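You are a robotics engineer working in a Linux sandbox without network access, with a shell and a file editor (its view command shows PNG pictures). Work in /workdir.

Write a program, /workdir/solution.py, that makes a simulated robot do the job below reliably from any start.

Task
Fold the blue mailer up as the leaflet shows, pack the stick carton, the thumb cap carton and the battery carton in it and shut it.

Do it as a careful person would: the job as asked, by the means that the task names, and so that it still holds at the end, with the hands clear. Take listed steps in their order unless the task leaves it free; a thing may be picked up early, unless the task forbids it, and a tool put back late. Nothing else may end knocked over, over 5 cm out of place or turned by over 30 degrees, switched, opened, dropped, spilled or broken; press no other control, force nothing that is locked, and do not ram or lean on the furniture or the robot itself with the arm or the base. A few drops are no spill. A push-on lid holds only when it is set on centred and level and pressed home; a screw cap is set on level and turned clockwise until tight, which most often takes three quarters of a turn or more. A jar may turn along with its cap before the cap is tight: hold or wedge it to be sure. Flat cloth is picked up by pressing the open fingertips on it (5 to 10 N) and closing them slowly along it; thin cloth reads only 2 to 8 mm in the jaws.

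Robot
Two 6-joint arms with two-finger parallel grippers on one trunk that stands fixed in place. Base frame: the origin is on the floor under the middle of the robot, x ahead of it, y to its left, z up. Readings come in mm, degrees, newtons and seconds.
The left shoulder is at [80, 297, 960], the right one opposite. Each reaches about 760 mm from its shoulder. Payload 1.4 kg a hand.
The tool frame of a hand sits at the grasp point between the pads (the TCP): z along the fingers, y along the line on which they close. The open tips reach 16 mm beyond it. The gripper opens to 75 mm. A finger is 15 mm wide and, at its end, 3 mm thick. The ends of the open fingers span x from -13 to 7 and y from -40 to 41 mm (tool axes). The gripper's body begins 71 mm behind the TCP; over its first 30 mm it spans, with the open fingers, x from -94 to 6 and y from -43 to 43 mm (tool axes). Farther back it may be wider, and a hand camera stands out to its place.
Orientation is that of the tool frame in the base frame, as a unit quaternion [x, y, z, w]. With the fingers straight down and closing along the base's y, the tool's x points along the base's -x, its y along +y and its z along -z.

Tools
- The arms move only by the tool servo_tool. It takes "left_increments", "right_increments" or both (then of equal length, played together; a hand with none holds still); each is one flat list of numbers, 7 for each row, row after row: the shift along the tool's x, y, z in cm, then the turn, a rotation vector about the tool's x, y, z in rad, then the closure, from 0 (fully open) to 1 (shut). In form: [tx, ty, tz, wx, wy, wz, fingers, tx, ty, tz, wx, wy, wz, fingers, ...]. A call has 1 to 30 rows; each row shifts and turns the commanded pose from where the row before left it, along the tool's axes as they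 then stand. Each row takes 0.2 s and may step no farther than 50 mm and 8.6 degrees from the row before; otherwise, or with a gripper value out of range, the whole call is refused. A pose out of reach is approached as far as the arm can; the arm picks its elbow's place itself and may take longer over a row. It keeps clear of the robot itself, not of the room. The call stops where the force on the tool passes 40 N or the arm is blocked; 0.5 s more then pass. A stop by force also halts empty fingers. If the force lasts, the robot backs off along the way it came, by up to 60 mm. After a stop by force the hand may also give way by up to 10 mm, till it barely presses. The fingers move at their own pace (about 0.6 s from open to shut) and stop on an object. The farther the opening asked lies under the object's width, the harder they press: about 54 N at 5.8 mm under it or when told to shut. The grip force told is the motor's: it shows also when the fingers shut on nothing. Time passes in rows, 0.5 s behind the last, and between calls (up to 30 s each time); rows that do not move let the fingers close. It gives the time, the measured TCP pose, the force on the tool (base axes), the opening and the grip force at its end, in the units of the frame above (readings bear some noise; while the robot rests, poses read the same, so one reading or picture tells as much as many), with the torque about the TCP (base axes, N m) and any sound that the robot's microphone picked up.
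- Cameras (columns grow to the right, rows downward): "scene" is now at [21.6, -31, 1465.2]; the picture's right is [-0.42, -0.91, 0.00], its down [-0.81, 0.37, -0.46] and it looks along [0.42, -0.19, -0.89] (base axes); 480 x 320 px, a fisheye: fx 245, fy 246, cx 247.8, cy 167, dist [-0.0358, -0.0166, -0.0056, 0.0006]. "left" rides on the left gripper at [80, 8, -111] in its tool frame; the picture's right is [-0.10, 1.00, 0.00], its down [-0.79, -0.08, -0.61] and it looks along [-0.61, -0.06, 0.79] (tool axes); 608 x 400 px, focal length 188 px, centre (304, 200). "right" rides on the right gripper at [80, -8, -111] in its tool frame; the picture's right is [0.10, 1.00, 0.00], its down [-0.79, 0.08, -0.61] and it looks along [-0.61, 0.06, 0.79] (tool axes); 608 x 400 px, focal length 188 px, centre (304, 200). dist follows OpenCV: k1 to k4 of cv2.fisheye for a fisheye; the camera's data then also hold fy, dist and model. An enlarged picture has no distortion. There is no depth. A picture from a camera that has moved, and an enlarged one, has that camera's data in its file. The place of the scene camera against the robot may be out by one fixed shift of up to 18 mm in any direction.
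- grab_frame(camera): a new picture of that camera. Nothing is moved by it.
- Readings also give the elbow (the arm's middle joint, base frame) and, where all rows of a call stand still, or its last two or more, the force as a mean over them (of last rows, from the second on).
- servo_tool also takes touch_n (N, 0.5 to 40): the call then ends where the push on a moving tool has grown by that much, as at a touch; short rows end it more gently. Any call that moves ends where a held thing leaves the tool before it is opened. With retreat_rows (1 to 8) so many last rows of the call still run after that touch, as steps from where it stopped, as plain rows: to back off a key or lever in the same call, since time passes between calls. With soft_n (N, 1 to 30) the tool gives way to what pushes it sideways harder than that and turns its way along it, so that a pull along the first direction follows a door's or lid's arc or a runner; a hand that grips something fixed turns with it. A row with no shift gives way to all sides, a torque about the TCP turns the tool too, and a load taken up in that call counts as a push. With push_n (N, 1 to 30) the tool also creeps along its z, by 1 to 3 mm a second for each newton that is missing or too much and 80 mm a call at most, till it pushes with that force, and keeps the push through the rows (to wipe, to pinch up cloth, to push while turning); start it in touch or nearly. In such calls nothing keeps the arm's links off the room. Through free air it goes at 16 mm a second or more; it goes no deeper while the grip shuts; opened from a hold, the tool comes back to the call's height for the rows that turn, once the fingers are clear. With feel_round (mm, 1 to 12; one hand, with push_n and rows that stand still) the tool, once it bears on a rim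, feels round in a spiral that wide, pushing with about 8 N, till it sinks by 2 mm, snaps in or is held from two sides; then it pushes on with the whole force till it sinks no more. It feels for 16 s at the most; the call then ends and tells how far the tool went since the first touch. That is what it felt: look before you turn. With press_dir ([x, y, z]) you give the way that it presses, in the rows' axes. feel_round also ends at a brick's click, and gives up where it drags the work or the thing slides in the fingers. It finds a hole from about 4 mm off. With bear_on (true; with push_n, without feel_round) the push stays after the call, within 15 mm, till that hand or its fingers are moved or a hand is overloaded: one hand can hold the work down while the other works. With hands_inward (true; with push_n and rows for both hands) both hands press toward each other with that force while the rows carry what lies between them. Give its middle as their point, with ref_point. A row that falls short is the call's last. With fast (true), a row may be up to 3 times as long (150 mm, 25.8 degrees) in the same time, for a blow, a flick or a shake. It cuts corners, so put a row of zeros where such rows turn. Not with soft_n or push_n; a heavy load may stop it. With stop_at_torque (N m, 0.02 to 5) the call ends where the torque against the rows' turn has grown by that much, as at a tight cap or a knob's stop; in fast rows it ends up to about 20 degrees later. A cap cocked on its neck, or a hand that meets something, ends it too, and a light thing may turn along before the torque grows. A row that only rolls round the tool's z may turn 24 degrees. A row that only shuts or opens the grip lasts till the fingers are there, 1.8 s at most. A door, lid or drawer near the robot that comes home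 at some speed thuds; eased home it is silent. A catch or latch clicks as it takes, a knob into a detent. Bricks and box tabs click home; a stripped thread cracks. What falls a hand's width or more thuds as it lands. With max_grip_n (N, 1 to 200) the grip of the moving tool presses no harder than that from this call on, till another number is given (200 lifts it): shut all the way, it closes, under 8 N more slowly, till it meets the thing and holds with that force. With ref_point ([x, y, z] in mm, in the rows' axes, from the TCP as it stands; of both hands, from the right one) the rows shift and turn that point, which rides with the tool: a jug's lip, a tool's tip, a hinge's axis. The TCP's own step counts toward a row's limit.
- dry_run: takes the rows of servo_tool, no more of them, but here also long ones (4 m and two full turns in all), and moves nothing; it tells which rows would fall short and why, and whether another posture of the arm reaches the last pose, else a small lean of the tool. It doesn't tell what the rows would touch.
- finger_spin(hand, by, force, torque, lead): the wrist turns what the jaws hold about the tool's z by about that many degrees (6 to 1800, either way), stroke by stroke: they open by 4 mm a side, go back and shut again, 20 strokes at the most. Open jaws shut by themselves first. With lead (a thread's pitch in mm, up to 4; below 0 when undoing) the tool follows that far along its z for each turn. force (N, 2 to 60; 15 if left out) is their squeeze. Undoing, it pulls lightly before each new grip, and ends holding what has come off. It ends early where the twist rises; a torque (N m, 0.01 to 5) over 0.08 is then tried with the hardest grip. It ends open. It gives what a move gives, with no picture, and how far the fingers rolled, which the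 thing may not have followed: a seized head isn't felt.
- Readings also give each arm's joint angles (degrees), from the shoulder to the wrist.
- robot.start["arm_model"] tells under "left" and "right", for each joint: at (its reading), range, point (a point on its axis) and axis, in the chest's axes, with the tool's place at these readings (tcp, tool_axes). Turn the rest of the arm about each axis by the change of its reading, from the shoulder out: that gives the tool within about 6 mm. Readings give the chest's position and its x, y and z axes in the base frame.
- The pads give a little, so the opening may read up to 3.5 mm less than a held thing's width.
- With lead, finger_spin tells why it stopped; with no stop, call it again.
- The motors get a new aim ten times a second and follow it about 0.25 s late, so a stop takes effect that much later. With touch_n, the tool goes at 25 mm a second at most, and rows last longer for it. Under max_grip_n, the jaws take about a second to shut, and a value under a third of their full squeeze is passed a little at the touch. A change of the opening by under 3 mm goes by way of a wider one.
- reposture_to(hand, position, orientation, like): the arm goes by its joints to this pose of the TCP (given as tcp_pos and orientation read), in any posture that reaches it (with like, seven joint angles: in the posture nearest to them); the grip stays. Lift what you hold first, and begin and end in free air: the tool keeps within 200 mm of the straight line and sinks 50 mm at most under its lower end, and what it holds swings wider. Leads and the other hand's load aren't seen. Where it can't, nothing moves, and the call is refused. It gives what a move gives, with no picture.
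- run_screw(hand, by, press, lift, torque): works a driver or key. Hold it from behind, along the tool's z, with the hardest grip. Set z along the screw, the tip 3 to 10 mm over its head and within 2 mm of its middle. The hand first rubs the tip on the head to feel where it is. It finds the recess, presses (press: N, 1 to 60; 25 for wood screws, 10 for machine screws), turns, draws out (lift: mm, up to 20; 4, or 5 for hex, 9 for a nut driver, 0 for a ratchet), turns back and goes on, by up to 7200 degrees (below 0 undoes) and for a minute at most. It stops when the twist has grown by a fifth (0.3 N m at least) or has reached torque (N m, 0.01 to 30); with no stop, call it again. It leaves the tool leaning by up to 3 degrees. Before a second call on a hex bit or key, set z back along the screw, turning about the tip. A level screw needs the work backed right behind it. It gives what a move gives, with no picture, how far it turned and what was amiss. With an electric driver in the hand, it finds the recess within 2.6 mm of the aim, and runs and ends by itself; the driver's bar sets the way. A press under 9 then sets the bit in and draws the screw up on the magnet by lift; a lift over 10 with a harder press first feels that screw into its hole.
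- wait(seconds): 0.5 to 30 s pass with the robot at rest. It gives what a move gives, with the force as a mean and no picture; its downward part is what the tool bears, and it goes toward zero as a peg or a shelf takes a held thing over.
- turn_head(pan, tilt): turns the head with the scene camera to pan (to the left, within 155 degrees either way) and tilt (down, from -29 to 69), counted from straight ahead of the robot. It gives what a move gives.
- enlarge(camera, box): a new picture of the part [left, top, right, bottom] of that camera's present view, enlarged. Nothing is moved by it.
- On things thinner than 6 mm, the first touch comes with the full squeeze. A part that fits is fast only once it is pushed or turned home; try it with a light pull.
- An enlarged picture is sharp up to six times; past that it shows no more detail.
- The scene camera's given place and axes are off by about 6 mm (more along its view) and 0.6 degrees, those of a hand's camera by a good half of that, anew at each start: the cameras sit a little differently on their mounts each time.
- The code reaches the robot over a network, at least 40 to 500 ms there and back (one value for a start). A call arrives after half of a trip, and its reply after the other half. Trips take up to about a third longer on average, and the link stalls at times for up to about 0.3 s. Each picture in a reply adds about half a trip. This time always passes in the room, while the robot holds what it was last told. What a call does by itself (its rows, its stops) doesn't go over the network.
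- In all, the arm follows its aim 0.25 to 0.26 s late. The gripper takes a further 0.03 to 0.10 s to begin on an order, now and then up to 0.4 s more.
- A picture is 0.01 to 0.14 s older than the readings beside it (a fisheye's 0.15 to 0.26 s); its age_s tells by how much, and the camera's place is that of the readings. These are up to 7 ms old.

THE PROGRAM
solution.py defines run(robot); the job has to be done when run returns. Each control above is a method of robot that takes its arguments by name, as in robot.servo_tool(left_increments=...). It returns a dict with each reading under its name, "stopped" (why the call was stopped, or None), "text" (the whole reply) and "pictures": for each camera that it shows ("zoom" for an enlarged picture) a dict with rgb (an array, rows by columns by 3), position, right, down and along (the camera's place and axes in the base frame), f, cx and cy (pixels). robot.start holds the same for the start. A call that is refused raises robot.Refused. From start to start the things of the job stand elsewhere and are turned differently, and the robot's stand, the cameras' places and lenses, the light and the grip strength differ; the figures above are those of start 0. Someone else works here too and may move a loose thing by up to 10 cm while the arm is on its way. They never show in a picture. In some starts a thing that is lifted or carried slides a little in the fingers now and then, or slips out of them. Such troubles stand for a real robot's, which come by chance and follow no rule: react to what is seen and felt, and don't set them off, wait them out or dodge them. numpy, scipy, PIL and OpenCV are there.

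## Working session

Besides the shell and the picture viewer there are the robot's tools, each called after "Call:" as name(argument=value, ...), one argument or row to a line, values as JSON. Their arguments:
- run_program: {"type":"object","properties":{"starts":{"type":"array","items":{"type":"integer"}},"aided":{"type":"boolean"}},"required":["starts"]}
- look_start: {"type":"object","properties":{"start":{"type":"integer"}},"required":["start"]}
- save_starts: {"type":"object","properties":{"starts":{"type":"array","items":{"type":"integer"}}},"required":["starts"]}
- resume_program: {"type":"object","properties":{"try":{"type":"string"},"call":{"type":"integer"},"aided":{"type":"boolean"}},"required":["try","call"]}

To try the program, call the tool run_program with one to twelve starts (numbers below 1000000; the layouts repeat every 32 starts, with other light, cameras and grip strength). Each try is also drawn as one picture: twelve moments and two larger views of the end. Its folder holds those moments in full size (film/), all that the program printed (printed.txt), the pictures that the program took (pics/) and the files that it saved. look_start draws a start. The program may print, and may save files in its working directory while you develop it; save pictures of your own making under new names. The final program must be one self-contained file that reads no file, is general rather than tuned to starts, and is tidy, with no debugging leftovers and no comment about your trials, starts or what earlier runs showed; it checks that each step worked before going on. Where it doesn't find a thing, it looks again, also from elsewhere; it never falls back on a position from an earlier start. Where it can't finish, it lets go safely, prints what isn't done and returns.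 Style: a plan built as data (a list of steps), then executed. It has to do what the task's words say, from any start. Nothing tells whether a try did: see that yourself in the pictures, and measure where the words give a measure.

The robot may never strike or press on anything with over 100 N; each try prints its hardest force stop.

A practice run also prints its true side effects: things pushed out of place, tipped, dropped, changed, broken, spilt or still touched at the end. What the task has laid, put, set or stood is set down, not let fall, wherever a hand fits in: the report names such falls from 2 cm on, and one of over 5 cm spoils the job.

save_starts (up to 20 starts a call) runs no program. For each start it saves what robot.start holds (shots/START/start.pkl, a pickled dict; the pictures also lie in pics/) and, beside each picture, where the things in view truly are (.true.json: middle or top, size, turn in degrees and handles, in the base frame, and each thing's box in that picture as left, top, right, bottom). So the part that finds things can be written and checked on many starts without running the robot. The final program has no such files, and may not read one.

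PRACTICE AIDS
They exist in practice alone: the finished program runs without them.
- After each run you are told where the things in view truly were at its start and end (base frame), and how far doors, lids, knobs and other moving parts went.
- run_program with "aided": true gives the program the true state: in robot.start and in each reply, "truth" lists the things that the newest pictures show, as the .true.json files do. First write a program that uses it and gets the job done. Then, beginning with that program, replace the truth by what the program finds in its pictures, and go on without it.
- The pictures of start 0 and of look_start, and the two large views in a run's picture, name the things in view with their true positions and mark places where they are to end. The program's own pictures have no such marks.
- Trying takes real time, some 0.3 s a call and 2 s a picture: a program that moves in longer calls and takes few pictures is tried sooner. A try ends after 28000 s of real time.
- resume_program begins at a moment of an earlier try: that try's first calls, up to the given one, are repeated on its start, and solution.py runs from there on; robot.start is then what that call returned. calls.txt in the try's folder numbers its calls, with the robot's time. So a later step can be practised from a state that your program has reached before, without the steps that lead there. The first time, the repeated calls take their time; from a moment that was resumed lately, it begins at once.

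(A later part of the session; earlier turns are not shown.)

```bash
cd /workdir; cat src/p6_fold*
```

```text
# ------------------------------------------------------- folding the mailer

ON_BASE = Hold((62, 10, 3), turned(ALONG, y=43), 20, 60, touch=HEEL)
BEHIND_CREASE = Hold((58, 116, 3), turned(ALONG, y=30, x=1.5), 22, OPENING, touch=(7, 37.5, 16),
                     way=((0, 0, 90), (0, 0, 12)))
ON_SIDE = Hold((158, 0, 3), turned(ALONG, y=38), 22, 70, touch=(6, 0, 15))
ON_RIM = Hold((83, -22, 74), turned(ACROSS, x=22, y=24), 20, 0, touch=HEEL, way=((28, 0, 70), (10, 0, 25), (3, 0, 8)))
FRONT_TOP = Hold((40, -53, 71.5), turned(ALONG, y=28), 3, 40, BOARD, touch=(0, 1.5, -6), way=((0, 0, 90), (0, 0, 40)))
FRONT_END = Hold((54, -51.5, 51), turned(ALONG, y=40), 12, 40, BOARD, way=((90, -15, 110), (0, 0, 70), (0, 0, 35)))
FRONT_CORNER = Hold((52, -51.5, 60), turned(ALONG, y=53), 18, 36, BOARD, way=((110, 0, 60), (35, 0, 40), (10, 0, 22)))
BACK_EAR = Hold((85, 26.5, 39.5), turned(ACROSS, x=46), 15, 36, BOARD, way=((0, -60, 67),))
SIDE_WALL = Hold((84.8, -3, 38), turned(ACROSS, x=37), 14, 40, 9.5, way=((80, -40, 110), (0, -20, 70), (0, 0, 40)))

SHUTTING = {"lid": (-30, 95), "tuck": (40, 100)}


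def springs(angle):
    """The part (in radians) of a first bend by this angle that a crease springs back by."""
    return np.radians(min(angle, 0.44 * angle + 5.5))


def resistance(angle):
    """How hard a fresh crease resists a bend by this angle, in the measure of springs."""
    return np.interp(angle, (0, 10, 22, 90, 150), (0, 0.45, 0.72, 0.8, 1.25))


def lid_frame(lid, wall=90):
    return hinge((0, 51.5, 1.5), X, wall) @ hinge((0, 122.3, 1.5), X, lid)


def tuck_frame(lid, tuck, wall=90):
    return lid_frame(lid, wall) @ hinge((0, 221.9, 1.5), X, tuck)


def carry_mailer(job, hand, station, doubts=()):
    """Move the mailer over the table by the panel that the hand pinches."""
    for _ in range(3):
        if job.is_at(station, 10, 3):
            break
        way = [hand.holding(), hand.holding(0, 8 * Z)]
        hand.anchor, job.box = station @ job.box.inverse() @ hand.anchor, station
        hand.go(way + [hand.holding(0, 8 * Z).slowly(12), hand.holding(3).slowly()])
        job.look(doubts)
    hand.bear_down()


def steady(job, hand, hold, doubts=()):
    """Free this hand, the other holding the mailer; bring the mailer back if it has strayed."""
    hand.relieve(hold, doubts)
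    if not job.is_at(work_station(job), 14, 6):
        carry_mailer(job, hand.other, work_station(job), doubts)


def lift_front(job):
    """Span the front wall, one fingertip pressed on its crease and the other pad at its edge, and tip the hand."""
    hand = job.left

    def spanning(angle, opening=OPENING, force=0, up=0, width=69):
        return hand.aim((30, -52, BOARD + up), turned(ALONG, y=4, x=-angle), opening, (0, force / 10, -force),
                        (4, -width / 2, 16))

    job.right.park()
    hand.go(hand.reach([spanning(-4, up=up, width=OPENING) for up in (50, 14)])
            + [spanning(-4, force=2, width=OPENING).slowly(), spanning(-4, force=18, width=OPENING)], grip=FULL_GRIP)
    hand.go([spanning(-4, 62, 18)] * 5 + [spanning(angle, 62, 18) for angle in (*np.arange(-3.5, 4, 0.75), 5, 7, 9)]
            + [spanning(angle, 62, 18) for angle in range(12, 37, 3)], grip=8)
    hand.go([spanning(36, OPENING, 6)] * 3 + [spanning(34), spanning(25, up=30), spanning(10, up=90)], grip=FULL_GRIP)
    hand.park()
    job.angles["front"] = 13
    job.look({"front": (0, 40)})


def raise_front(job):
    """Get a pad below the lifted edge of the front wall, push the wall upright, and pinch it."""
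    if job.angles["front"] < 8:
        lift_front(job)
    hand, first = job.left, np.clip(job.angles["front"], 8, 88)

    def raising(angle, push=0, opening=OPENING, shift=STILL):
        along, up = vec(0, -cos(angle), sin(angle)), vec(0, sin(angle), cos(angle))
        depth = np.interp(angle, (45, 85), (min(20, 72 * sin(first) - 1), 22))
        R = turned(ALONG, y=np.interp(angle, (20, 60), (20, 28)), x=np.interp(angle, (30, 90), (16, 0)))
        force = -push * along + np.interp(angle, (0, 12, 40, 90), (0, 2, 3, 3.5)) * up * (push > 0)
        return hand.aim(vec(40, -51.5, 1.5) + 70.8 * along - 1.5 * up + shift, R, opening, force,
                        (7 - 7 * depth / 22, max(opening, 3) / 2, 16 - depth))

    job.right.take(ON_BASE)
    hand.free()
    hand.begin(FRONT_TOP)
    hand.go(hand.reach([raising(first, shift=(0, -12, 40)), raising(first, shift=(0, -12, 10))])
            + [raising(first, shift=-12 * Y).slowly(), raising(first).slowly(), raising(first, 4), raising(first, 7)]
            + [raising(angle, np.interp(angle, (30, 50, 80), (7, 4, 0.1))) for angle in np.arange(first + 3, 90, 3)]
            + [raising(90, 0.1, opening) for opening in (OPENING, 55, 40, 30, 20, 10, 0, 0, 0)], grip=FULL_GRIP)
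    hand.bear_down()
    job.angles["front"] = 88
    job.right.release()
    job.look()


def hold_front(job):
    """See that the left hand has the front wall upright by its top."""
    if job.left.hold is not FRONT_TOP:
        job.left.park()
        job.look({"front": (0, 110), "back": (0, 95)})
        raise_front(job)


def fold_back(job):
    """Hold the back wall down and turn the base over it by the front wall; set the base down again."""
    hand, holder = job.left, job.right

    def tilted(tilt, pitch, force):
        top = vec(40, 51.5 - 103 * cos(tilt), 1.5 + 103 * sin(tilt)) + turn(X * pitch) @ vec(0, -1.5, 70)
        return hand.aim(top, turned(FRONT_TOP.R, x=pitch), 0, force, FRONT_TOP.touch)

    def bending(tilt, onto_crease=0):
        bend = springs(tilt) + np.radians(np.interp(tilt, (0, 50, 90, 150), (-42, 8, 25, 45)))
        push = 0.5 + 2.72 * bend + np.interp(tilt, (130, 155), (0, 4))
        return tilted(tilt, np.interp(tilt, (80, 135), (0, -3)),
                      turn(-X * tilt) @ vec(0, onto_crease, push))

    hold_front(job)
    carry_mailer(job, hand, tilt_station(job))
    holder.take(BEHIND_CREASE)
    hand.go([bending(tilt) for tilt in range(5, 121, 5)] + [bending(120, 8)] * 2)
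    way = [holder.holding(0, shift) for shift in (STILL, STILL, 8 * Z, (50, 45, 28), (180, 55, 128), (290, -60, 178))]
    holder.hold = holder.anchor = None
    holder.go(way)
    hand.go([bending(tilt, 7) for tilt in range(125, 146, 5)])
    job.body.wait(30)
    hand.go([tilted(tilt, np.interp(tilt, (0, 20, 60, 100, 140), (10, 28, 42, 40, 0)),
                    -Z * np.interp(tilt, (40, 70, 100, 140), (4, 3, 2, 6))) for tilt in range(140, -1, -5)]
            + [hand.holding(6)])
    job.angles["back"] = 65
    job.look({"back": (0, 95)})


def overfold_front(job):
    """Bend the front wall far inward, so that it stays upright; pinch it again by its end."""
    hand = job.left

    def pushing(angle, force=0, opening=30, gap=0):
        up, out = vec(0, -cos(angle), sin(angle)), vec(0, -sin(angle), -cos(angle))
        drag = np.interp(angle, (90, 110, 140), (1, 2, 0)) * (force > 3)
        return hand.aim(vec(30, -51.5, 1.5) + 53 * up + (1.5 + gap) * out, FRONT_TOP.R, opening,
                        -force * out - drag * up, (5, opening / 2, 16))

    def effort(angle):
        return 5.3 * min(springs(angle), np.radians(angle - 48)) + np.interp(angle, (125, 155), (0, 9))

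    hold_front(job)
    carry_mailer(job, hand, front_station(job), {"back": (40, 95)})
    job.right.take(ON_SIDE)
    hand.begin(FRONT_END)
    hand.go([pushing(90, 2, 0)] * 2 + [pushing(90, 3, opening) for opening in (15, 30, 30)]
            + [pushing(angle, effort(angle)) for angle in range(95, 156, 5)])
    job.body.wait(15)
    hand.go([pushing(angle, (angle - 90) / 10) for angle in range(150, 89, -10)] + [pushing(90, gap=13)]
            + [hand.holding(opening=30).slowly(12)] + [hand.holding(opening=width) for width in (20, 10, 0, 0, 0)])
    hand.bear_down()
    job.right.release()
    job.angles.update({"right front ear": -20, "left front ear": -20})
    carry_mailer(job, hand, work_station(job), {"back": (40, 95), "right front ear": (-40, 10),
                                                "left front ear": (-40, 10)})


def fold_ear(job, hand, wall):
    """Push an ear far inward with the shut fingers while the other hand holds the front wall."""
    end, name = (1 if wall == "back" else -1), f"{hand.name} {wall} ear"

    def pushing(angle, force=0, gap=0, shift=STILL):
        along, out = vec(cos(angle), -end * sin(angle), 0), vec(sin(angle), end * cos(angle), 0)
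        if wall == "back":
            R = turned(ACROSS, y=52, z=np.interp(angle, (-30, 60, 150), (0, -8, -35)))
            gap += np.interp(angle, (0, 90, 150), (8, 3, 7))
        else:
            R = turned(ALONG, y=45, z=np.interp(angle, (0, 90, 150), (-32, -15, 8)))
            gap += np.interp(angle, (0, 90, 150), (6, 6, 8))
        slope = turn(X * end * (job.angles[wall] - 90))
        height, down = np.interp(angle, (20, 90), (15, 20)), np.interp(angle, (50, 90), (0.3, 0))
        return hand.aim(vec(85, 51.5 * end, 1.5) + slope @ (height * Z + 37 * along + gap * out) + shift, R, 0,
                        -force * (out + down * Z))

    steady(job, hand, FRONT_END, {"back": (40, 95)})
    first, last = int(min(job.angles[name], 0)) - 5, 153 if wall == "back" else 145
    hand.go(hand.reach([pushing(first, gap=14, shift=(50, 0, 35)), pushing(first, gap=14), pushing(first)])
            + [pushing(angle, 0.5 + 3.2 * resistance(angle - first)) for angle in range(first + 4, last + 1, 4)])
    job.body.wait(4)
    hand.go([pushing(angle, (angle - 90) / 20) for angle in range(last - 5, 89, -10)]
            + [pushing(85, gap=15), pushing(85, gap=15, shift=(50, 0, 70))])
    job.angles[name] = 85
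    job.look({name: (-30, 120), "back": (40, 95)})


def raise_back(job, hand):
    """Pinch a back ear and pull the back wall upright by it."""
    def by_ear(wall, opening=0, force=0, back=0):
        slope = hinge((0, 51.5, 1.5), X, wall - 90)
        R = slope.R @ BACK_EAR.R
        return hand.aim(slope(BACK_EAR.point) - back * R[:, 2], R, opening, -force * Z)

    steady(job, hand, FRONT_END, {"back": (40, 95)})
    first = job.angles["back"]
    hand.begin(BACK_EAR)
    hand.go(hand.reach([by_ear(first, 36, back=70), by_ear(first, 36, back=40)]) + [by_ear(first, 36).slowly(10)]
            + [by_ear(first, opening) for opening in (25, 12, 0, 0, 0)], grip=FULL_GRIP)
    hand.go([by_ear(wall, force=(wall - first) / 4) for wall in np.linspace(first, 90, 6)])
    hand.bear_down()
    hand.other.release()
    job.angles.update({"back": 88, f"{hand.name} back ear": 90})
    job.look({"back": (50, 100), "front": (60, 100)})


def side_axes(pitch):
    return turned(ACROSS, x=np.interp(pitch, (50, 55), (37, 28)), y=pitch)


def under_side(hand, angle, opening=0, force=1.5, out=0, up=0):
    """A fingertip under the side flap, which is raised by this angle."""
    radius = np.interp(angle, (20, 70, 97), (116, 110, 103))
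    return hand.aim((88.2 + radius * cos(angle) + out, -3, 1.5 + radius * sin(angle) + up),
                    side_axes(np.interp(angle, (35, 70), (55, 50))), opening,
                    force * vec(-sin(angle), 0, cos(angle)), (0, opening / 2, 16))


def way_under_side(hand):
    return [under_side(hand, 5, 0, 0, out, up) for out, up in ((72, 60), (62, 5), (57, 0))]


def astride(hand, pitch, width, height, force=(-3, 0, -2), opening=None):
    """The fingers astride the side wall, this far apart, the outer pad on its outside."""
    return hand.aim((89.7, -4, height), side_axes(pitch), width if opening is None else opening, force,
                    (0, -width / 2, 16))


def loosen_side(job, hand, hold):
    """While the other hand lifts the mailer, get under the side flap; bend it up so that it stays off the table."""
    holder, wall = hand.other, f"{hand.name} wall"
    steady(job, hand, hold)
    above, low, lowest = way_under_side(hand)
    job.body.move({holder.name: [holder.holding(), holder.holding(0, 30 * Z, y=8).slowly(8)],
                   hand.name: hand.reach([above])})
    hand.go([low, lowest.slowly(), under_side(hand, 5, 0, 0).slowly(8)])
    holder.go([holder.holding(0, 5 * Z).slowly(8), holder.holding().slowly(), holder.holding(hold.force)])
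    job.angles[wall] = 12
    job.look({wall: (0, 25)})
    hand.go([under_side(hand, angle) for angle in range(12, 61, 6)], step=12)
    hand.go([under_side(hand, angle, 0, 0) for angle in range(50, 9, -10)] + [low, above])
    job.angles[wall] = 25
    job.look({wall: (0, 50)})


def roll_side(job, hand, hold):
    """Raise the outer wall and roll the inner wall down over the ears."""
    if hold is BACK_EAR:
        if hand.other.hold is not hold:
            raise_back(job, hand.other)
        hand.relieve(hold)
    else:
        steady(job, hand, hold)
    above, low, lowest = way_under_side(hand)
    hand.go(hand.reach([above, low]) + [lowest.slowly(), under_side(hand, 5, 0, 0).slowly(12)])
    hand.go([under_side(hand, angle) for angle in range(12, 73, 6)]
            + [under_side(hand, *pose) for pose in ((78, 30), (84, 60), (97, 60))]
            + [astride(hand, *pose) for pose in ((50, 60, 52), (40, 58, 42), (25, 49, 38), (10, 38, 28), (3, 34, 22),
                                                 (0, 34, 12, (-1, 0, -3)))], step=12)
    lock_side(job, hand)


def lock_side(job, hand):
    """Squeeze the double wall, draw the inner wall down and press on the top till the tab clicks into its slot."""
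    def on_top(height, force=0, y=-10):
        return hand.aim((84, y, height), turned(ALONG, y=20, x=18), 0, -force * Z, (3, 0, 16))

    hand.go([astride(hand, 0, width, 20, -X) for width in (26, 18)] + [astride(hand, 0, 11, 20, STILL, 0)] * 5, grip=26)
    hand.go([hand.arm.aim.opened(13)] * 2)
    hand.go([astride(hand, 0, 10, 24, STILL, opening) for opening in (13, 0, 0, 0, 0, 0)]
            + [astride(hand, 0, 10, height, -force * Z, 0)
               for height, force in ((22, 4), (19, 8), (16, 11), (13, 14), (11, 15), (10, 15), (10, 15))], grip=6)
    hand.go([astride(hand, 0, 10, 13, STILL, opening) for opening in (0, 25, 25, 25, 25)]
            + [astride(hand, 0, 10, 100, STILL, 25).shifted(job.box.R @ Y * -25)], grip=FULL_GRIP)
    hand.go([on_top(100, y=-25), on_top(86), on_top(75, 2).slowly()] + [on_top(75, 27)] * 3
            + [on_top(75), on_top(110)])
    job.angles.update({f"{hand.name} {panel}": 90 for panel in ("wall", "top", "inner", "front ear", "back ear")})
    job.look({f"{hand.name} wall": (30, 95)})


def open_wide(job):
    """Bend the lid back to make room for the hand, and stand the box where the cartons can be put in."""
    hand = job.right

    def pushing(lid, force=0, gap=0):
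        frame = lid_frame(lid)
        return hand.aim(frame((55, 187, BOARD + gap)), turned(ALONG, y=35, x=45 + lid / 5), 0, -force * frame.R[:, 2],
                        (3, 0, 16))

    hand.relieve(SIDE_WALL)
    hand.go(hand.reach([pushing(0, gap=25), pushing(0, gap=5)])
            + [pushing(-lid, 3 * resistance(lid)) for lid in range(0, 53, 4)], step=12)
    job.body.wait(2)
    hand.go([pushing(lid) for lid in (-40, -25, -10)] + [pushing(0, gap=25)])
    hand.park()
    job.angles.update({"back": 84, "lid": -22})
    carry_mailer(job, job.left, packing_station(job), LEANING)
    job.left.park()
    job.look(LEANING)


def fold_tuck(job):
    """Pinch the tuck flap and bend it far over, the lid leaning back."""
    hand = job.right

    def by_tuck(lid, tuck, opening=0, back=0, force=0):
        wall, slant = np.interp(lid, (0, 14), (job.angles["back"], 90)), np.interp(tuck, (0, 100), (46, 80))
        frame = tuck_frame(lid, tuck, wall)
        R = lid_frame(max(0, lid + tuck + wall - 90)).R @ tool_axes((-cos(slant), -sin(slant), 0), X)
        return hand.aim(frame((38, 254.9, 1.5)) - back * R[:, 2], R, opening, force * vec(0, cos(lid), sin(lid)))

    def bending(tuck):
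        lid = np.interp(tuck, (0, 40, 130), (first, min(first, -8), -42))
        return by_tuck(lid, tuck, force=2.4 * springs(tuck) + 2.8 * springs(-lid))

    job.left.take(FRONT_CORNER)
    carry_mailer(job, job.left, work_station(job), LEANING)
    job.look(LEANING)
    first = job.angles["lid"]
    hand.go(hand.reach([by_tuck(first, 0, 40, 55).shifted(job.box.R @ X * 20), by_tuck(first, 0, 40, 45)])
            + [by_tuck(first, 0, 40).slowly(10)] + [by_tuck(first, 0, opening) for opening in (25, 12, 0, 0, 0)],
            grip=FULL_GRIP)
    if not hand.pinches():
        raise Failed("the fingers have not got the tuck flap")
    hand.go([bending(tuck) for tuck in range(5, 131, 5)])
    job.body.wait(15)
    hand.go([by_tuck(*angles) for angles in np.linspace((-42, 130), (14, 66), 12)]
            + [by_tuck(4, 66, opening) for opening in (0, 30, 30, 30)] + [by_tuck(4, 66, 30, 50)])
    job.angles.update({"lid": 0, "tuck": 68})
    job.look({**LEANING, "tuck": (0, 100)})


def fold_wing(job, hand):
    """Push a wing of the lid round with one pad and squeeze it against the lid."""
    def pushing(angle, force=0, gap=0, shift=STILL):
        along, out = vec(cos(angle), -sin(angle), 0), vec(sin(angle), cos(angle), 0)
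        gap += np.interp(angle, (0, 30, 90, 120), (9, 4, 1.5, 1.5))
        point = vec(76.7, 51.5, 103) + np.interp(angle, (90, 150), (38, 34)) * along + gap * out + shift
        opening = np.interp(angle, (20, 80), (10, 56))
        if angle > 80:
            opening = min(opening, np.interp(angle, (90, 115), (90, 53.5)) - point[1])
        R = turned(ALONG, y=64, z=np.interp(angle, (0, 110), (-8, -3)))
        return hand.aim(point, R, opening, -force * out, (0, opening / 2, 16))

    def effort(angle):
        return 0.5 + 3.75 * resistance(angle) * np.interp(angle, (100, 135), (1, 0.4))

    steady(job, hand, FRONT_CORNER, LEANING)
    hand.go(hand.reach([pushing(0, gap=18, shift=(50, 0, 70)), pushing(0, gap=18, shift=40 * X), pushing(0, gap=18)])
            + [pushing(angle, effort(angle) * (angle > 0)) for angle in range(0, 91, 5)], grip=FULL_GRIP)
    hand.go([pushing(angle, effort(angle)) for angle in range(95, 161, 5)], step=12)
    job.body.wait(6)
    hand.go([pushing(angle) for angle in range(150, 89, -10)] + [pushing(88, gap=25), pushing(88, gap=70)])
    name = f"{hand.name} wing"
    job.angles[name] = 92
    job.look({**LEANING, name: (0, 120)})


def shut_lid(job):
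    """Span lid and tuck flap, bring them over with the flap squeezed in, and press the lid down."""
    hand = job.right

    def spanning(lid, tuck, opening=None, force=0, pull=0, up=0, pitch=None):
        front, rear = tuck_frame(lid, tuck)((20, 261.9, 0)), lid_frame(lid)((20, 190.3, 0))
        on_lid = pitch is not None
        pitch = pitch if on_lid else heading((rear - front)[1:])
        opening = opening or np.linalg.norm(rear - front)
        R = turned(ALONG, y=np.interp(pitch, (-50, -20, 10), (65, 54, 36)), x=pitch,
                   z=np.interp(pitch, (-50, -10), (-15, 0)))
        away = turn(X * pitch) @ Z
        return hand.aim((rear if on_lid else (front + rear) / 2) + up * away, R, opening,
                        -force * away - pull * vec(0, cos(lid), sin(lid)), (7, -opening / 2 * on_lid, 16))

    job.left.take(ON_RIM)
    if hand.hold:
        hand.release()
    job.look(SHUTTING)
    lid, tuck = job.angles["lid"], job.angles["tuck"]
    hand.go(hand.reach([spanning(lid, tuck, OPENING, up=up).shifted(job.box.R @ X * aside)
                        for up, aside in ((10, 100), (14, 50), (8, 0))])
            + [spanning(lid, tuck, OPENING).slowly(8), spanning(lid, tuck)], grip=FULL_GRIP)
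    hand.go([spanning(*angles, force=1.5, pull=1) for angles in np.linspace((lid, tuck + 4), (40, 100), 10)]
            + [spanning(42, angle, force=1.5, pull=1) for angle in (104, 108, 112, 116, 120, 120, 120)]
            + [spanning(angle, 120, force=1.5, pull=1.5) for angle in range(45, 61, 3)], step=12)
    hand.go([spanning(62, 105, opening, 3, pitch=pitch) for opening, pitch in ((55, 18), (65, 8), (OPENING, 0))]
            + [spanning(angle, 100, OPENING, 5, pitch=0).slowly(6) for angle in range(66, 91, 4)]
            + [spanning(90, 90, OPENING, 14, pitch=0)] * 3)
    job.body.wait(10)
    hand.go([spanning(90, 90, OPENING, up=up, pitch=0) for up in (0, 100)])
    job.angles.update({"back": 90, "lid": 90, "tuck": 90})
    job.left.release()
    job.together(Hand.parking)
    job.look(SHUTTING)
```

```bash
cd /workdir; cat src/p7_plan* src/dbg.py mk.sh ed.py; cat fake.py; cat ds.py; cat rep.py
```

```text
# ---------------------------------------------------------------- the plan

ATTEMPTS = 4


class Step:
    """One step of the plan.

    An action raises Failed if it sees or feels that it has not worked; check, if there is one, tests the outcome.
    Before another attempt, review takes a fresh look at whatever the failed one may have changed."""

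    def __init__(self, name, action, check, review):
        self.name, self.action, self.check, self.review = name, action, check, review


def make_plan(job):
    right, left = job.right, job.left

    def step(name, action, *arguments, check=None, review=lambda: None):
        return Step(name, lambda: action(job, *arguments), check, review)

    def fold(name, panel, least, action, *arguments, **doubts):
        return step(name, action, *arguments, check=lambda: job.angles[panel] >= least,
                    review=lambda: job.look({panel: (-30, 120), **doubts}))

    def roll(hand, hold, clicks):
        return step(f"roll the {hand.name} wall over", roll_side, hand, hold, check=lambda: job.body.clicks >= clicks,
                    review=lambda: job.look({f"{hand.name} {part}": (0, 110) for part in ("wall", "top", "inner")}))

    def packing(word, number):
        return step(f"pack the {word} carton", pack, number, check=lambda: len(job.packed) > number,
                    review=lambda: note_packed(job))

    return [
        step("find the blank", survey),
        step("calibrate the hands", calibrate_hands, OUTLOOKS[:4], check=lambda: calibrated(job)),
        step("clear the cartons away", clear_cartons),
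        step("lay the blank square", slide_blank, check=lambda: job.is_at(flat_station(job), 20, 6),
             review=job.look_at_blank),
        step("calibrate the hands at the work", calibrate_hands, OUTLOOKS, check=lambda: calibrated(job)),
        fold("lift the front wall's edge", "front", 8, lift_front),
        step("raise the front wall", hold_front),
        fold("fold the back wall up", "back", 52, fold_back),
        step("fold the front wall up", overfold_front, review=lambda: job.look({"back": (40, 95)})),
        *(fold(f"fold the {hand.name} {wall} ear in", f"{hand.name} {wall} ear", 55, fold_ear, hand, wall)
          for hand in (right, left) for wall in ("back", "front")),
        fold("loosen the left side flap", "left wall", 14, loosen_side, left, FRONT_END),
        step("set the back wall upright", raise_back, right,
             check=lambda: right.hold is BACK_EAR and job.angles["back"] >= 80,
             review=lambda: job.look({"back": (40, 100), "right back ear": (30, 120)})),
        roll(left, BACK_EAR, 1),
        fold("loosen the right side flap", "right wall", 14, loosen_side, right, SIDE_WALL),
        roll(right, SIDE_WALL, 2),
        step("open the box wide", open_wide, check=lambda: job.angles["back"] + job.angles["lid"] < 76,
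             review=lambda: job.look(LEANING)),
        *(packing(word, number) for number, word in enumerate(("first", "second", "third"))),
        fold("fold the tuck flap", "tuck", 48, fold_tuck, **LEANING),
        *(fold(f"fold the {hand.name} wing", f"{hand.name} wing", 70, fold_wing, hand) for hand in (right, left)),
        fold("shut the lid", "lid", 80, shut_lid),
    ]


def perform(job, step):
    """Try a step till its check passes; the reason if it never does."""
    for attempt in range(ATTEMPTS):
        try:
            for hand in job.hands:
                if not hand.hold:
                    hand.free()
            if attempt:
                step.review()
                if step.check and step.check():
                    return None
            step.action()
            if not step.check or step.check():
                return None
            reason = "its check failed"
        except Failed as failure:
            reason = str(failure)
            recover(job)
    return reason


def recover(job, let_go=False):
    """Bring the hands that hold nothing, or both, out of the work."""
    for hand in job.hands:
        if let_go or not hand.hold or not (hand.hold.thickness and hand.pinches(hand.hold.thickness)):
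            for action in (hand.release, hand.back_off, hand.park)[not let_go:]:
                try:
                    action()
                except Failed:
                    continue


def run(robot):
    job = Job(robot)
    plan = make_plan(job)
    for number, step in enumerate(plan):
        reason = perform(job, step)
        if reason:
            recover(job, let_go=True)
            print(f"Could not {step.name}: {reason}.")
            print("Not done:", ", ".join(later.name for later in plan[number:]))
            return
    print("The mailer is folded, packed and shut.")


# ================================================================== DEBUG
import pickle,base64,sys,zlib,types,copy,traceback,time as _time
np.set_printoptions(precision=0,suppress=True,linewidth=170)
_m=types.ModuleType('solmod'); sys.modules['solmod']=_m
for _k,_v in list(globals().items()):
    if isinstance(_v,type) and _v.__module__==Frame.__module__ and _v is not Frame: _v.__module__='solmod'; setattr(_m,_k,_v)
Frame.__module__='solmod'; _m.Frame=Frame
_out=open('log.txt','w'); _print=print
def print(*a,**k):
    _print(*a,**k,file=_out); _out.flush()
STATE=None; FIRST=None; STOP=None; LOUD=0; TRIES=None; EXTRA=None
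def short(n): return ''.join(w[0] for w in n.split()).upper().replace('BM','')
CODE={'FW':'front','BW':'back','L':'lid','TF':'tuck'}
for _s in('left','right'):
    for _c,_n in(('FE','front ear'),('BE','back ear'),('OW','wall'),('WT','top'),('IW','inner'),('LW','wing')): CODE[_s[0].upper()+_c]=f'{_s} {_n}'
NAME={v:k for k,v in CODE.items()}; KNOWN={}; LAST={}
def tthing(name): return KNOWN.get(name)
def tangles(full=False):
    o=[]
    for n,t in sorted(KNOWN.items()):
        if 'now' in t and (abs(t['now']-LAST.get(n,0))>3 or full and abs(t['now'])>3): o.append(f"{short(n)}={t['now']:.0f}"); LAST[n]=t['now']
    t=tthing('blue mailer')
    return (f"M({t['centre'][0]:.0f},{t['centre'][1]:.0f},{t['yaw']+90:.0f})"+(f" t{t['tilt']:.0f}" if t['tilt']>2 else '')+' ' if t else '')+' '.join(o)
class Spy:
    def __init__(s,r): s.r=r; s.start=r.start; s.n=0; s.see(r.start)
    def see(s,r): KNOWN.update({t['name']:t for t in r.get('truth') or []})
    def __getattr__(s,k):
        def f(**kw):
            s.n+=1; r=getattr(s.r,k)(**kw)
            for l in r.get('text','').splitlines():
                if k in('servo_tool','wait') and not l.startswith(('left_','right_','chest','head','time','stops so')) and 'joints allow' not in l and l.strip(): print('   >>',s.n,l[:120])
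            s.see(r); return r
        return f
class _P(pickle.Pickler):
    def persistent_id(s,o):
        if isinstance(o,Spy): return 'spy'
        if isinstance(o,Hold): return [k for k,v in globals().items() if v is o][0]
class _U(pickle.Unpickler):
    def persistent_load(s,p): return SPY if p=='spy' else globals()[p]
def save_state(job,i):
    import io
    b=job.body; keep=b.reply,b.wide; b.reply=None
    if b.wide: b.wide=copy.copy(b.wide); b.wide.rgb=np.zeros(b.wide.rgb.shape,np.uint8); b.wide.blue=None
    f=io.BytesIO(); _P(f).dump((job,SPY.n,i,DBG)); b.reply,b.wide=keep
    open(f'st_{i}.pkl','wb').write(zlib.compress(f.getvalue()))
DBG={'off':np.zeros(3)}
def box_err(job):
    t=tthing('blue mailer')
    if not t: return ''
    e=(job.box.p-DBG['off']-t['centre'])@job.box.R
    return f"e({e[0]:.0f},{e[1]:.0f},{wrap(heading(job.box.R[:,0])-t['yaw']):.0f})"
_look=Job.look
def look(job,doubts=(),*a,**k):
    r=_look(job,doubts,*a,**k)
    tr={CODE.get(short(n)):t['now'] for n,t in KNOWN.items() if 'now' in t}
    if LOUD>=1: print('    look',SPY.n,box_err(job),' '.join(f"{NAME[n]}={job.angles[n]:.0f}/{tr.get(n,np.nan):.0f}" for n in dict(doubts)),f'mis{job.misfit if hasattr(job,"misfit") else r:.0f}')
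    return r
Job.look=look
_blank=Job.look_at_blank
def look_at_blank(job):
    _blank(job); t=tthing('blue mailer')
    if t: DBG['off']=job.box.p-t['centre']
Job.look_at_blank=look_at_blank
_go=Hand.go
_recover=recover
def recover(job,*a,**k):
    e=sys.exc_info()
    if e[1]: print('  ! failed',SPY.n,str(e[1])[:90],[f'{f.name}:{f.lineno}' for f in traceback.extract_tb(e[2])[1:] if f.name not in('<lambda>','go','move','look')][:3],tangles())
    _recover(job,*a,**k)
def run(robot):
    global SPY,ATTEMPTS
    import io
    SPY=Spy(robot); first=0; t0=_time.time()
    if TRIES: ATTEMPTS=TRIES
    if STATE and robot.start['time']>1:
        job,SPY.n,first,d=min((_U(io.BytesIO(zlib.decompress(base64.b64decode(s)))).load() for s in STATE),key=lambda s:sum(np.linalg.norm(a.reading.p-robot.start[h+'_tcp_pos']) for h,a in s[0].body.arms.items()))
        DBG.update(d); job.body.reply=robot.start
        if FIRST is not None: first=FIRST
    else: job=Job(SPY)
    SPY.job=job
    if EXTRA: return EXTRA(job)
    for i,step in list(enumerate(make_plan(job)))[first:STOP]:
        save_state(job,i); chk=step.check
        def check():
            ok=chk()
            if not ok: print('  ! check',SPY.n,tangles())
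            return ok
        if chk: step.check=check
        reason=perform(job,step)
        if LOUD or reason: print(f'{i} {step.name[:26]} c{SPY.n} {_time.time()-t0:.0f}s',reason or '',tangles())
        if reason: _print(i,step.name,reason); return
    _print('END'); save_state(job,i+1); print('END',SPY.n,f'{_time.time()-t0:.0f}s',tangles(True))
SPLIT={}
def go(h,aims,*a,**k):
    f=sys._getframe(1).f_code.co_name; n=SPLIT.get(f)
    if not n: return _go3(h,f,aims,*a,**k)
    for i in range(0,len(aims),n): _go3(h,f,aims[i:i+n],*a,pic=True,**k)
def _go3(h,f,*a,pic=False,**k):
    _go(h,*a,**k)
    if pic or LOUD>=3 and h.job.box and f not in('park','release','calibrate_hands'): h.job.body.close_up((h.job.box((0,20,50))+h.arm.tool.p)/2,170); h.job.body.wait(0.5)
    if LOUD>=2 and h.job.box: print(f'      {SPY.n} {h.name[0]} {f}',h.job.box.inverse()(h.arm.aim.tool(h.arm.aim.touch))*(h.side,1,1) if pic else '',h.miss(),'F',h.arm.force@h.job.box.R*(h.side,1,1),f'w{h.arm.opening:.1f}',tangles())
Hand.go=go
#!/bin/bash
# mk.sh "LOUD=2;STOP=6" [run_dir_glob step]...
cd /workdir; cat src/p[0-9]* src/dbg.py > solution.py; echo "$1" >> solution.py
[ -n "$X" ] && cat $X >> solution.py
shift
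if [ -n "$1" ]; then python3 - "$@" <<'P'
import sys,base64,pickle,glob,zlib,io
class Any:
    def __init__(s,*a,**k): pass
class U(pickle.Unpickler):
    def persistent_load(s,p): return None
    def find_class(s,m,n): return Any if m=='solmod' else super().find_class(m,n)
S=[]
for g,n in zip(sys.argv[1::2],sys.argv[2::2]):
  for d in sorted(glob.glob(f'runs/{g}*' if '_' not in g else f'runs/{g}')):
    try: b=open(f'{d}/st_{n}.pkl','rb').read()
    except OSError: continue
    S.append(base64.b64encode(b)); print('resume',d,'call',U(io.BytesIO(zlib.decompress(b))).load()[1])
open('solution.py','a').write(f"\nSTATE={S!r}\n")
P
fi
python3 -m py_compile solution.py
def sub(p,*pairs):
    import glob
    p=glob.glob('/workdir/src/'+p+'*')[0]; s=open(p).read()
    for a,b in pairs:
        assert s.count(a)==1,(p,a,s.count(a)); s=s.replace(a,b)
    open(p,'w').write(s)
def func(p,name,new,indent=''):
    """replace a whole def"""
    import glob,re
    p=glob.glob('/workdir/src/'+p+'*')[0]; s=open(p).read()
    m=re.search(r'^'+indent+r'def '+name+r'\(.*?(?=^'+(indent+r'(?=\S)|^(?=\S)' if indent else r'(?=\S)')+r'|\Z)',s,re.S|re.M) 
    a=m.start(); m2=re.compile(r'\n+(?=^ {0,%d}\S)|\n+\Z'%len(indent),re.M).search(s,a+5)
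    open(p,'w').write(s[:a]+new.strip('\n')+s[m2.start():])
"""offline kinematic run: python3 fake.py layouts... [-a arms check] [-s from:to]"""
import sys,pickle,numpy as np,os,glob,re,subprocess,copy,time
from scipy.spatial.transform import Rotation
src=''.join(open(f).read() for f in sorted(glob.glob('/workdir/src/p[0-9]*'))); G={'__name__':'sol'}; exec(compile(src,'sol','exec'),G); globals().update({k:v for k,v in G.items() if not k.startswith('__')})
LAY={}
for l in open('/workdir/lay.txt'):
    v=[int(x) for x in re.findall(r'-?\d+',l)]; LAY[v[0]]=dict(front=v[1],right=v[3],M=v[5:8])
class Fake:
    def __init__(s,n): s.start=pickle.load(open(f'/workdir/shots/{n}/start.pkl','rb'))
    def reply(s):
        r=dict(s.start); r['text']=''; r['stopped']=None
        for h,a in s.job.body.arms.items():
            t=chain(h,a.joints)[0]; r[h+'_tcp_pos']=t.p; r[h+'_orientation']=Rotation.from_matrix(t.R).as_quat(); r[h+'_grip_width']=a.aim.opening; r[h+'_wrist_force']=[0,0,0]
        return r
    def __getattr__(s,k): return lambda **kw: s.reply()
LOW={}
orows=Arm.rows_to
def rows_to(a,aim):
    r=orows(a,aim); LOW['rows']=LOW.get('rows',0)+len(r)
    for k,v in((a.hand[0]+'l',100-np.linalg.norm(a.command.p-chain(a.hand,a.joints)[0].p)),(a.hand[0]+'m',solve_joints(a.hand,a.command)[1]),(a.hand[0]+'c',chest_clearance(a.command))):
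        if v<LOW.get(k,99): LOW[k]=v; LOW[k+'@']=f"{J.box.inverse()(aim.tool.p).round()} q{solve_joints(a.hand,a.command)[0].round()}"
    return r
Arm.rows_to=rows_to
def balls(a):
    t,P,A=chain(a.hand,a.joints); w=a.aim.opening/2
    L=[((0,s*w,z),r) for s in(1,-1) for z,r in((12,5),(-10,10))]+[((x,s*(w+12),z),r) for s in(1,-1) for x,z,r in((-5,-35,14),(-35,-35,14),(-8,-58,16),(-45,-58,16),(-80,-60,14))]
    L+=[((x,y,-88),20) for x in(-12,-45,-76) for y in(-25,25)]+[((-44,0,z),34) for z in(-120,-150,-180)]+[((88,0,-124),24),((45,0,-135),10)]
    C=[t(p) for p,r in L]+[P[4],P[3],(P[3]+P[4])/2]+[P[2]+(P[3]-P[2])*k for k in(0,.2,.4,.6,.8)]; R=[r for p,r in L]+[45,45,40]+[45]*5
    C+=[P[4]+A[4]*HANDS[a.hand]*k for k in(35,70)]; R+=[34,34]
    return np.array(C),np.array(R)
def cloud(w):
    P=[]
    out=[(7,16),(-6,16),(-27,-7),(-50,-33),(-70,-47),(-97,-55),(-97,-71),(7,-71),(7,16)]
    for (a,b) in zip(out,out[1:]):
        for k in np.linspace(0,1,9):
            x,z=np.array(a)+(np.array(b)-np.array(a))*k; th=np.interp(-z,(-16,10,45,65),(3,9,20,28))
            if x<-60: P+=[(x,y,z) for y in(-43,-20,0,20,43)]
            else: P+=[(x,s*(w/2+t),z) for s in(1,-1) for t in(0,th)]
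    P+=[(x,y,z) for x in(-94,-60,-30,6) for y in(-43,-20,0,20,43) for z in(-71,-86,-101)]
    P+=[(88+a,b,-124+c) for a in(-17,17) for b in(-22,22) for c in(-17,17)]
    P+=[(-44+34*cos(a),34*sin(a),z) for a in range(0,360,45) for z in(-120,-150,-180)]
    return np.array(P,float)
def card_gap(tool,w,names,h):
    Fr=panel_frames(J.box,J.angles); C=tool(cloud(w)); best=(99,'')
    t,P,A=chain(h,solve_joints(h,tool)[0]); ax=A[4]*HANDS[h]; u=unit(np.cross(ax,A[3])); v=np.cross(ax,u)
    C=np.vstack([C]+[P[4]+ax*k+34*(u*cos(a)+v*sin(a)) for k in(30,65,100) for a in range(0,360,45)])
    for n in names:
        L=Fr[n].inverse()(C); O=PANELS[n].outline
        d=np.array([max(0,-cv2.pointPolygonTest(O,(float(p[0]),float(p[1])),True)) if abs(p[2])<40 else 99 for p in L])
        D=np.hypot(d,np.maximum(np.abs(L[:,2]-1.5)-1.5,0))
        if D.min()<best[0]: best=(D.min(),f"{n} pt{tool.inverse()(C[D.argmin()]).round()} tip{J.box.inverse()(tool(TIP)).round()}")
    return best
omove=Body.move
def move(b,ways,step=30,grip=None):
    if '-a' in sys.argv:
        paths={h:b.arms[h].path(w,step) for h,w in ways.items()}
        for i in range(max(map(len,paths.values()))):
            S=[]
            for h,a in b.arms.items():
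                c=copy.copy(a)
                if h in paths: c.aim=paths[h][min(i,len(paths[h])-1)]; c.joints=solve_joints(h,c.aim.tool)[0]
                S.append(balls(c))
            D=np.linalg.norm(S[0][0][:,None]-S[1][0],axis=2)-S[0][1][:,None]-S[1][1]
            if D.min()<LOW.get('arms',99): LOW['arms']=D.min(); LOW['arms@']=str([int(v) for v in np.unravel_index(D.argmin(),D.shape)])+sys._getframe(2).f_code.co_name
    if '-w' in sys.argv and J.angles['back']>50 and lo<=J.stepno<=21 and J.stepno!=18:
        for h,w in ways.items():
            for aim in b.arms[h].path(w,step):
                d,t=card_gap(aim.tool,aim.opening,('lid','tuck','left wing','right wing')+(('front','left inner','right inner','right wall') if 19<=J.stepno<=21 else ()),h)
                if d<LOW.get('card',99): LOW['card']=d; LOW['card@']=h+' '+t+' '+sys._getframe(2).f_code.co_name
    return omove(b,ways,step,grip)
Body.move=move
Hand.pinches=lambda *a:True
Job.look=lambda *a,**k:0; Job.look_at_blank=lambda j:None; Job.look_for=lambda j,c:None
Body.picture=Body.close_up=lambda *a:None; Carton.fit=lambda c,v,n:c.frame
G['note_packed']=lambda j:(j.right.park(),j.packed.append(min((c for c in j.cartons if c not in j.packed),key=lambda c:distance(c.frame.p))))
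G['sight_blank']=lambda *a:None; G['check_held']=lambda *a:None; G['survey']=lambda j:j.together(Hand.parking)
def wrapf(name):
    o=G[name]
    def f(job,c,*a):
        p=c.frame.p.copy(); r=o(job,c,*a)
        if r and name=='draw_near': t=job.right.arm.aim.tool(TIP); d=unit((t-p)*(1,1,0)); c.frame=Frame(vec((t-10*d)[:2],740),c.frame.R)
        if r: J.log.append(f"{name[0]}:{c.colour[0]}{tuple(c.frame.p[:2].astype(int).tolist())}")
        return r
    G[name]=f
wrapf('carry_aside'); wrapf('draw_near')
def fit(c,v,n): return c.frame if np.linalg.norm(n-c.frame.p)<1 else level_frame(*n,-90)
Carton.fit=fit
args=[a for a in sys.argv[1:] if a.isdigit()]; sel=[a for a in sys.argv if ':' in a]; lo,hi=map(int,sel[0].split(':')) if sel else(0,99)
for n in map(int,args) if args else range(32):
    F=Fake(n); J=F.job=Job(F); L=LAY[n]; T={t['name']:t for f in glob.glob(f'/workdir/shots/{n}/pics/*.true.json') for t in __import__('json').load(open(f))['things']}
    J.box=level_frame(*L['M'][:2],740,L['M'][2]-90); t=J.table; t.front,t.right=L['front'],L['right']
    t.top=np.uint8((t.points[...,0]>t.front)&(t.points[...,0]<t.front+470)&(t.points[...,1]>t.right))
    for c in J.cartons: c.frame=level_frame(*T[c.name]['centre'][:2],740,T[c.name]['yaw'])
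    J.log=[]
    for i,s in enumerate(make_plan(J)):
        if i>hi: break
        LOW.clear(); J.stepno=i
        try: s.action()
        except Failed as e: print(n,'FAILED',s.name,e)
        if i in(2,18): J.log.append('|')
        bad=[f"{k}={LOW[k]:.0f} {LOW[k+'@']}" for k,lim in(('ll',-38),('rl',-38),('lm',4),('rm',4),('lc',2),('rc',2),('arms',20),('card',4)) if LOW.get(k,99)<lim]
        if i>=lo and (bad or '-v' in sys.argv): print(n,i,s.name,LOW.get('rows'),*bad)
    print(n,*J.log)
"""dataset of looks from a run: for d in looks('101')"""
import sys,os,io,zlib,glob,re,json,pickle,types,numpy as np,cv2
src=''.join(open(f).read() for f in sorted(glob.glob('/workdir/src/p[0-9]*'))); G={'__name__':'sol'}; exec(compile(src,'sol','exec'),G); globals().update({k:v for k,v in G.items() if not k.startswith('__')})
np.set_printoptions(precision=1,suppress=True,linewidth=170)
class Any:
    def __init__(s,*a,**k): pass
class U(pickle.Unpickler):
    def persistent_load(s,p): return None
    def find_class(s,m,n): return (G[n] if n in('Frame',) else Any) if m=='solmod' else super().find_class(m,n)
def state(d,i): return U(io.BytesIO(zlib.decompress(open(f'{d}/st_{i}.pkl','rb').read()))).load()
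CODE={'FW':'front','BW':'back','L':'lid','TF':'tuck'}
for _s in('left','right'):
    for _c,_n in(('FE','front ear'),('BE','back ear'),('OW','wall'),('WT','top'),('IW','inner'),('LW','wing')): CODE[_s[0].upper()+_c]=f'{_s} {_n}'
NAME={v:k for k,v in CODE.items()}
def data(f):
    d=json.load(open(f[:-3]+'json')); d['rgb']=cv2.imread(f)[...,::-1]; return d
def zooms(d):
    c=[int(l.split()[0]) for l in open(d+'/calls.txt') if 'enlarge' in l]; return dict(zip(c,sorted(glob.glob(d+'/pics/*zoom.png'))))
def looks(run):
    for d in sorted(glob.glob(f'/workdir/runs/{run}_start*' if '_' not in run else f'/workdir/runs/{run}')):
        if not os.path.exists(d+'/st_5.pkl'): continue
        job,n5,_,dbg=state(d,5); Zs=zooms(d); ang=dict.fromkeys(PANELS,0.0); M=None; step=0; pend=[]
        for l in open(d+'/log.txt'):
            m=re.match(r'(\d+) \w.* c\d+ ',l)
            if m: step=int(m[1])+1
            m=re.match(r'\s+look (\d+) e\((\S+)\)',l)
            if m:
                seen={CODE[k]:(float(a),float(b)) for k,a,b in re.findall(r'(\w+)=(-?\d+)/(-?\d+)',l)}
                o=types.SimpleNamespace(dir=d,start=int(d.split('start')[1]),call=int(m[1]),file=Zs[int(m[1])],step=step,seen=seen,err=eval(m[2]),job=job,ang=dict(ang),zs=Zs,n5=n5,
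                    box=level_frame(M[0]+dbg['off'][0],M[1]+dbg['off'][1],740,M[2]-90))
                o.ang.update({k:v[1] for k,v in seen.items() if k.split()[-1]!='wall' or v[1]<45 or v[1]>70}); yield o; continue
            m=re.search(r'M\((-?\d+),(-?\d+),(-?\d+)\)',l)
            if m: M=[float(v) for v in m.groups()]
            for k,v in re.findall(r' ([A-Z]+)=(-?\d+)\b',l):
                if k in CODE: ang[CODE[k]]=float(v)
def view(o,f=None): return View(data(f or o.file),o.job.body.head_error,o.job.body.gains['scene'])
def overlay(v,box,ang,card=None):
    im=np.uint8(np.clip(v.rgb[...,::-1]*1.3,0,255)) if card is None else np.uint8(np.dstack([(card+1)*127]*3))
    im=np.ascontiguousarray(im)
    for n,f in panel_frames(box,ang).items():
        p=v.project(f(np.hstack([PANELS[n].outline,np.full((len(PANELS[n].outline),1),1.5)])))
        cv2.polylines(im,[np.int32((p-.5)*16)],True,(0,0,255),1,cv2.LINE_AA,4)
    return im
"""python3 rep.py run step [func]: replay a step offline from its saved state with that run's own code; rows of each call"""
import sys,os,io,zlib,numpy as np
from scipy.spatial.transform import Rotation
RUN,step=sys.argv[1],int(sys.argv[2]); only=sys.argv[3:] 
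src=open(f'/workdir/runs/{RUN}/solution.py').read().split('\nSTATE=[')[0].replace("open('log.txt','w')","sys.stdout")
os.chdir('/tmp'); G={'__name__':'sol'}; exec(compile(src,'sol','exec'),G); globals().update({k:v for k,v in G.items() if not k.startswith('__')})
fs=open('/workdir/fake.py').read(); exec(fs[fs.index('def cloud'):fs.index('def card_gap')])
class Fake:
    n=0; start={}
    def __getattr__(s,k):
        def f(**kw):
            s.n+=1; r={'text':'','stopped':None}
            for h,a in job.body.arms.items():
                t=chain(h,a.joints)[0]; r[h+'_tcp_pos']=t.p; r[h+'_orientation']=Rotation.from_matrix(t.R).as_quat(); r[h+'_grip_width']=a.aim.opening; r[h+'_wrist_force']=[0,0,0]
            return r
        return f
G['SPY']=F=Fake(); job,n,i,d=G['_U'](io.BytesIO(zlib.decompress(open(f'/workdir/runs/{RUN}/st_{step}.pkl','rb').read()))).load(); F.n=n
Hand.pinches=lambda *a:True; Job.look=lambda *a,**k:0; G['LOUD']=0
o=Arm.rows_to; K=[0]
def rows_to(a,aim):
    r=o(a,aim); K[0]+=len(r); fr=sys._getframe(); names=[]
    while fr: names.append(fr.f_code.co_name); fr=fr.f_back
    if not only or names[6 if names[5]=='_go3' else 3] in only or any(x in names for x in only):
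        C=aim.tool(cloud(aim.opening)); k=C[:,2].argmin(); cm=a.true_tool(a.command,a.errors)
        print(F.n+1,K[0],a.hand[0],job.box.inverse()(aim.tool(TIP)),'cmd',job.box.inverse()(cm(TIP)),'low',round(C[k,2]-740),cloud(aim.opening)[k],'q',a.joints,'m',round(solve_joints(a.hand,a.command)[1]))
    return r
Arm.rows_to=rows_to
p=Body.play
def play(b,*a): K[0]=0; return p(b,*a)
Body.play=play
print(job.box.p,job.home)
make_plan(job)[step].action()
```

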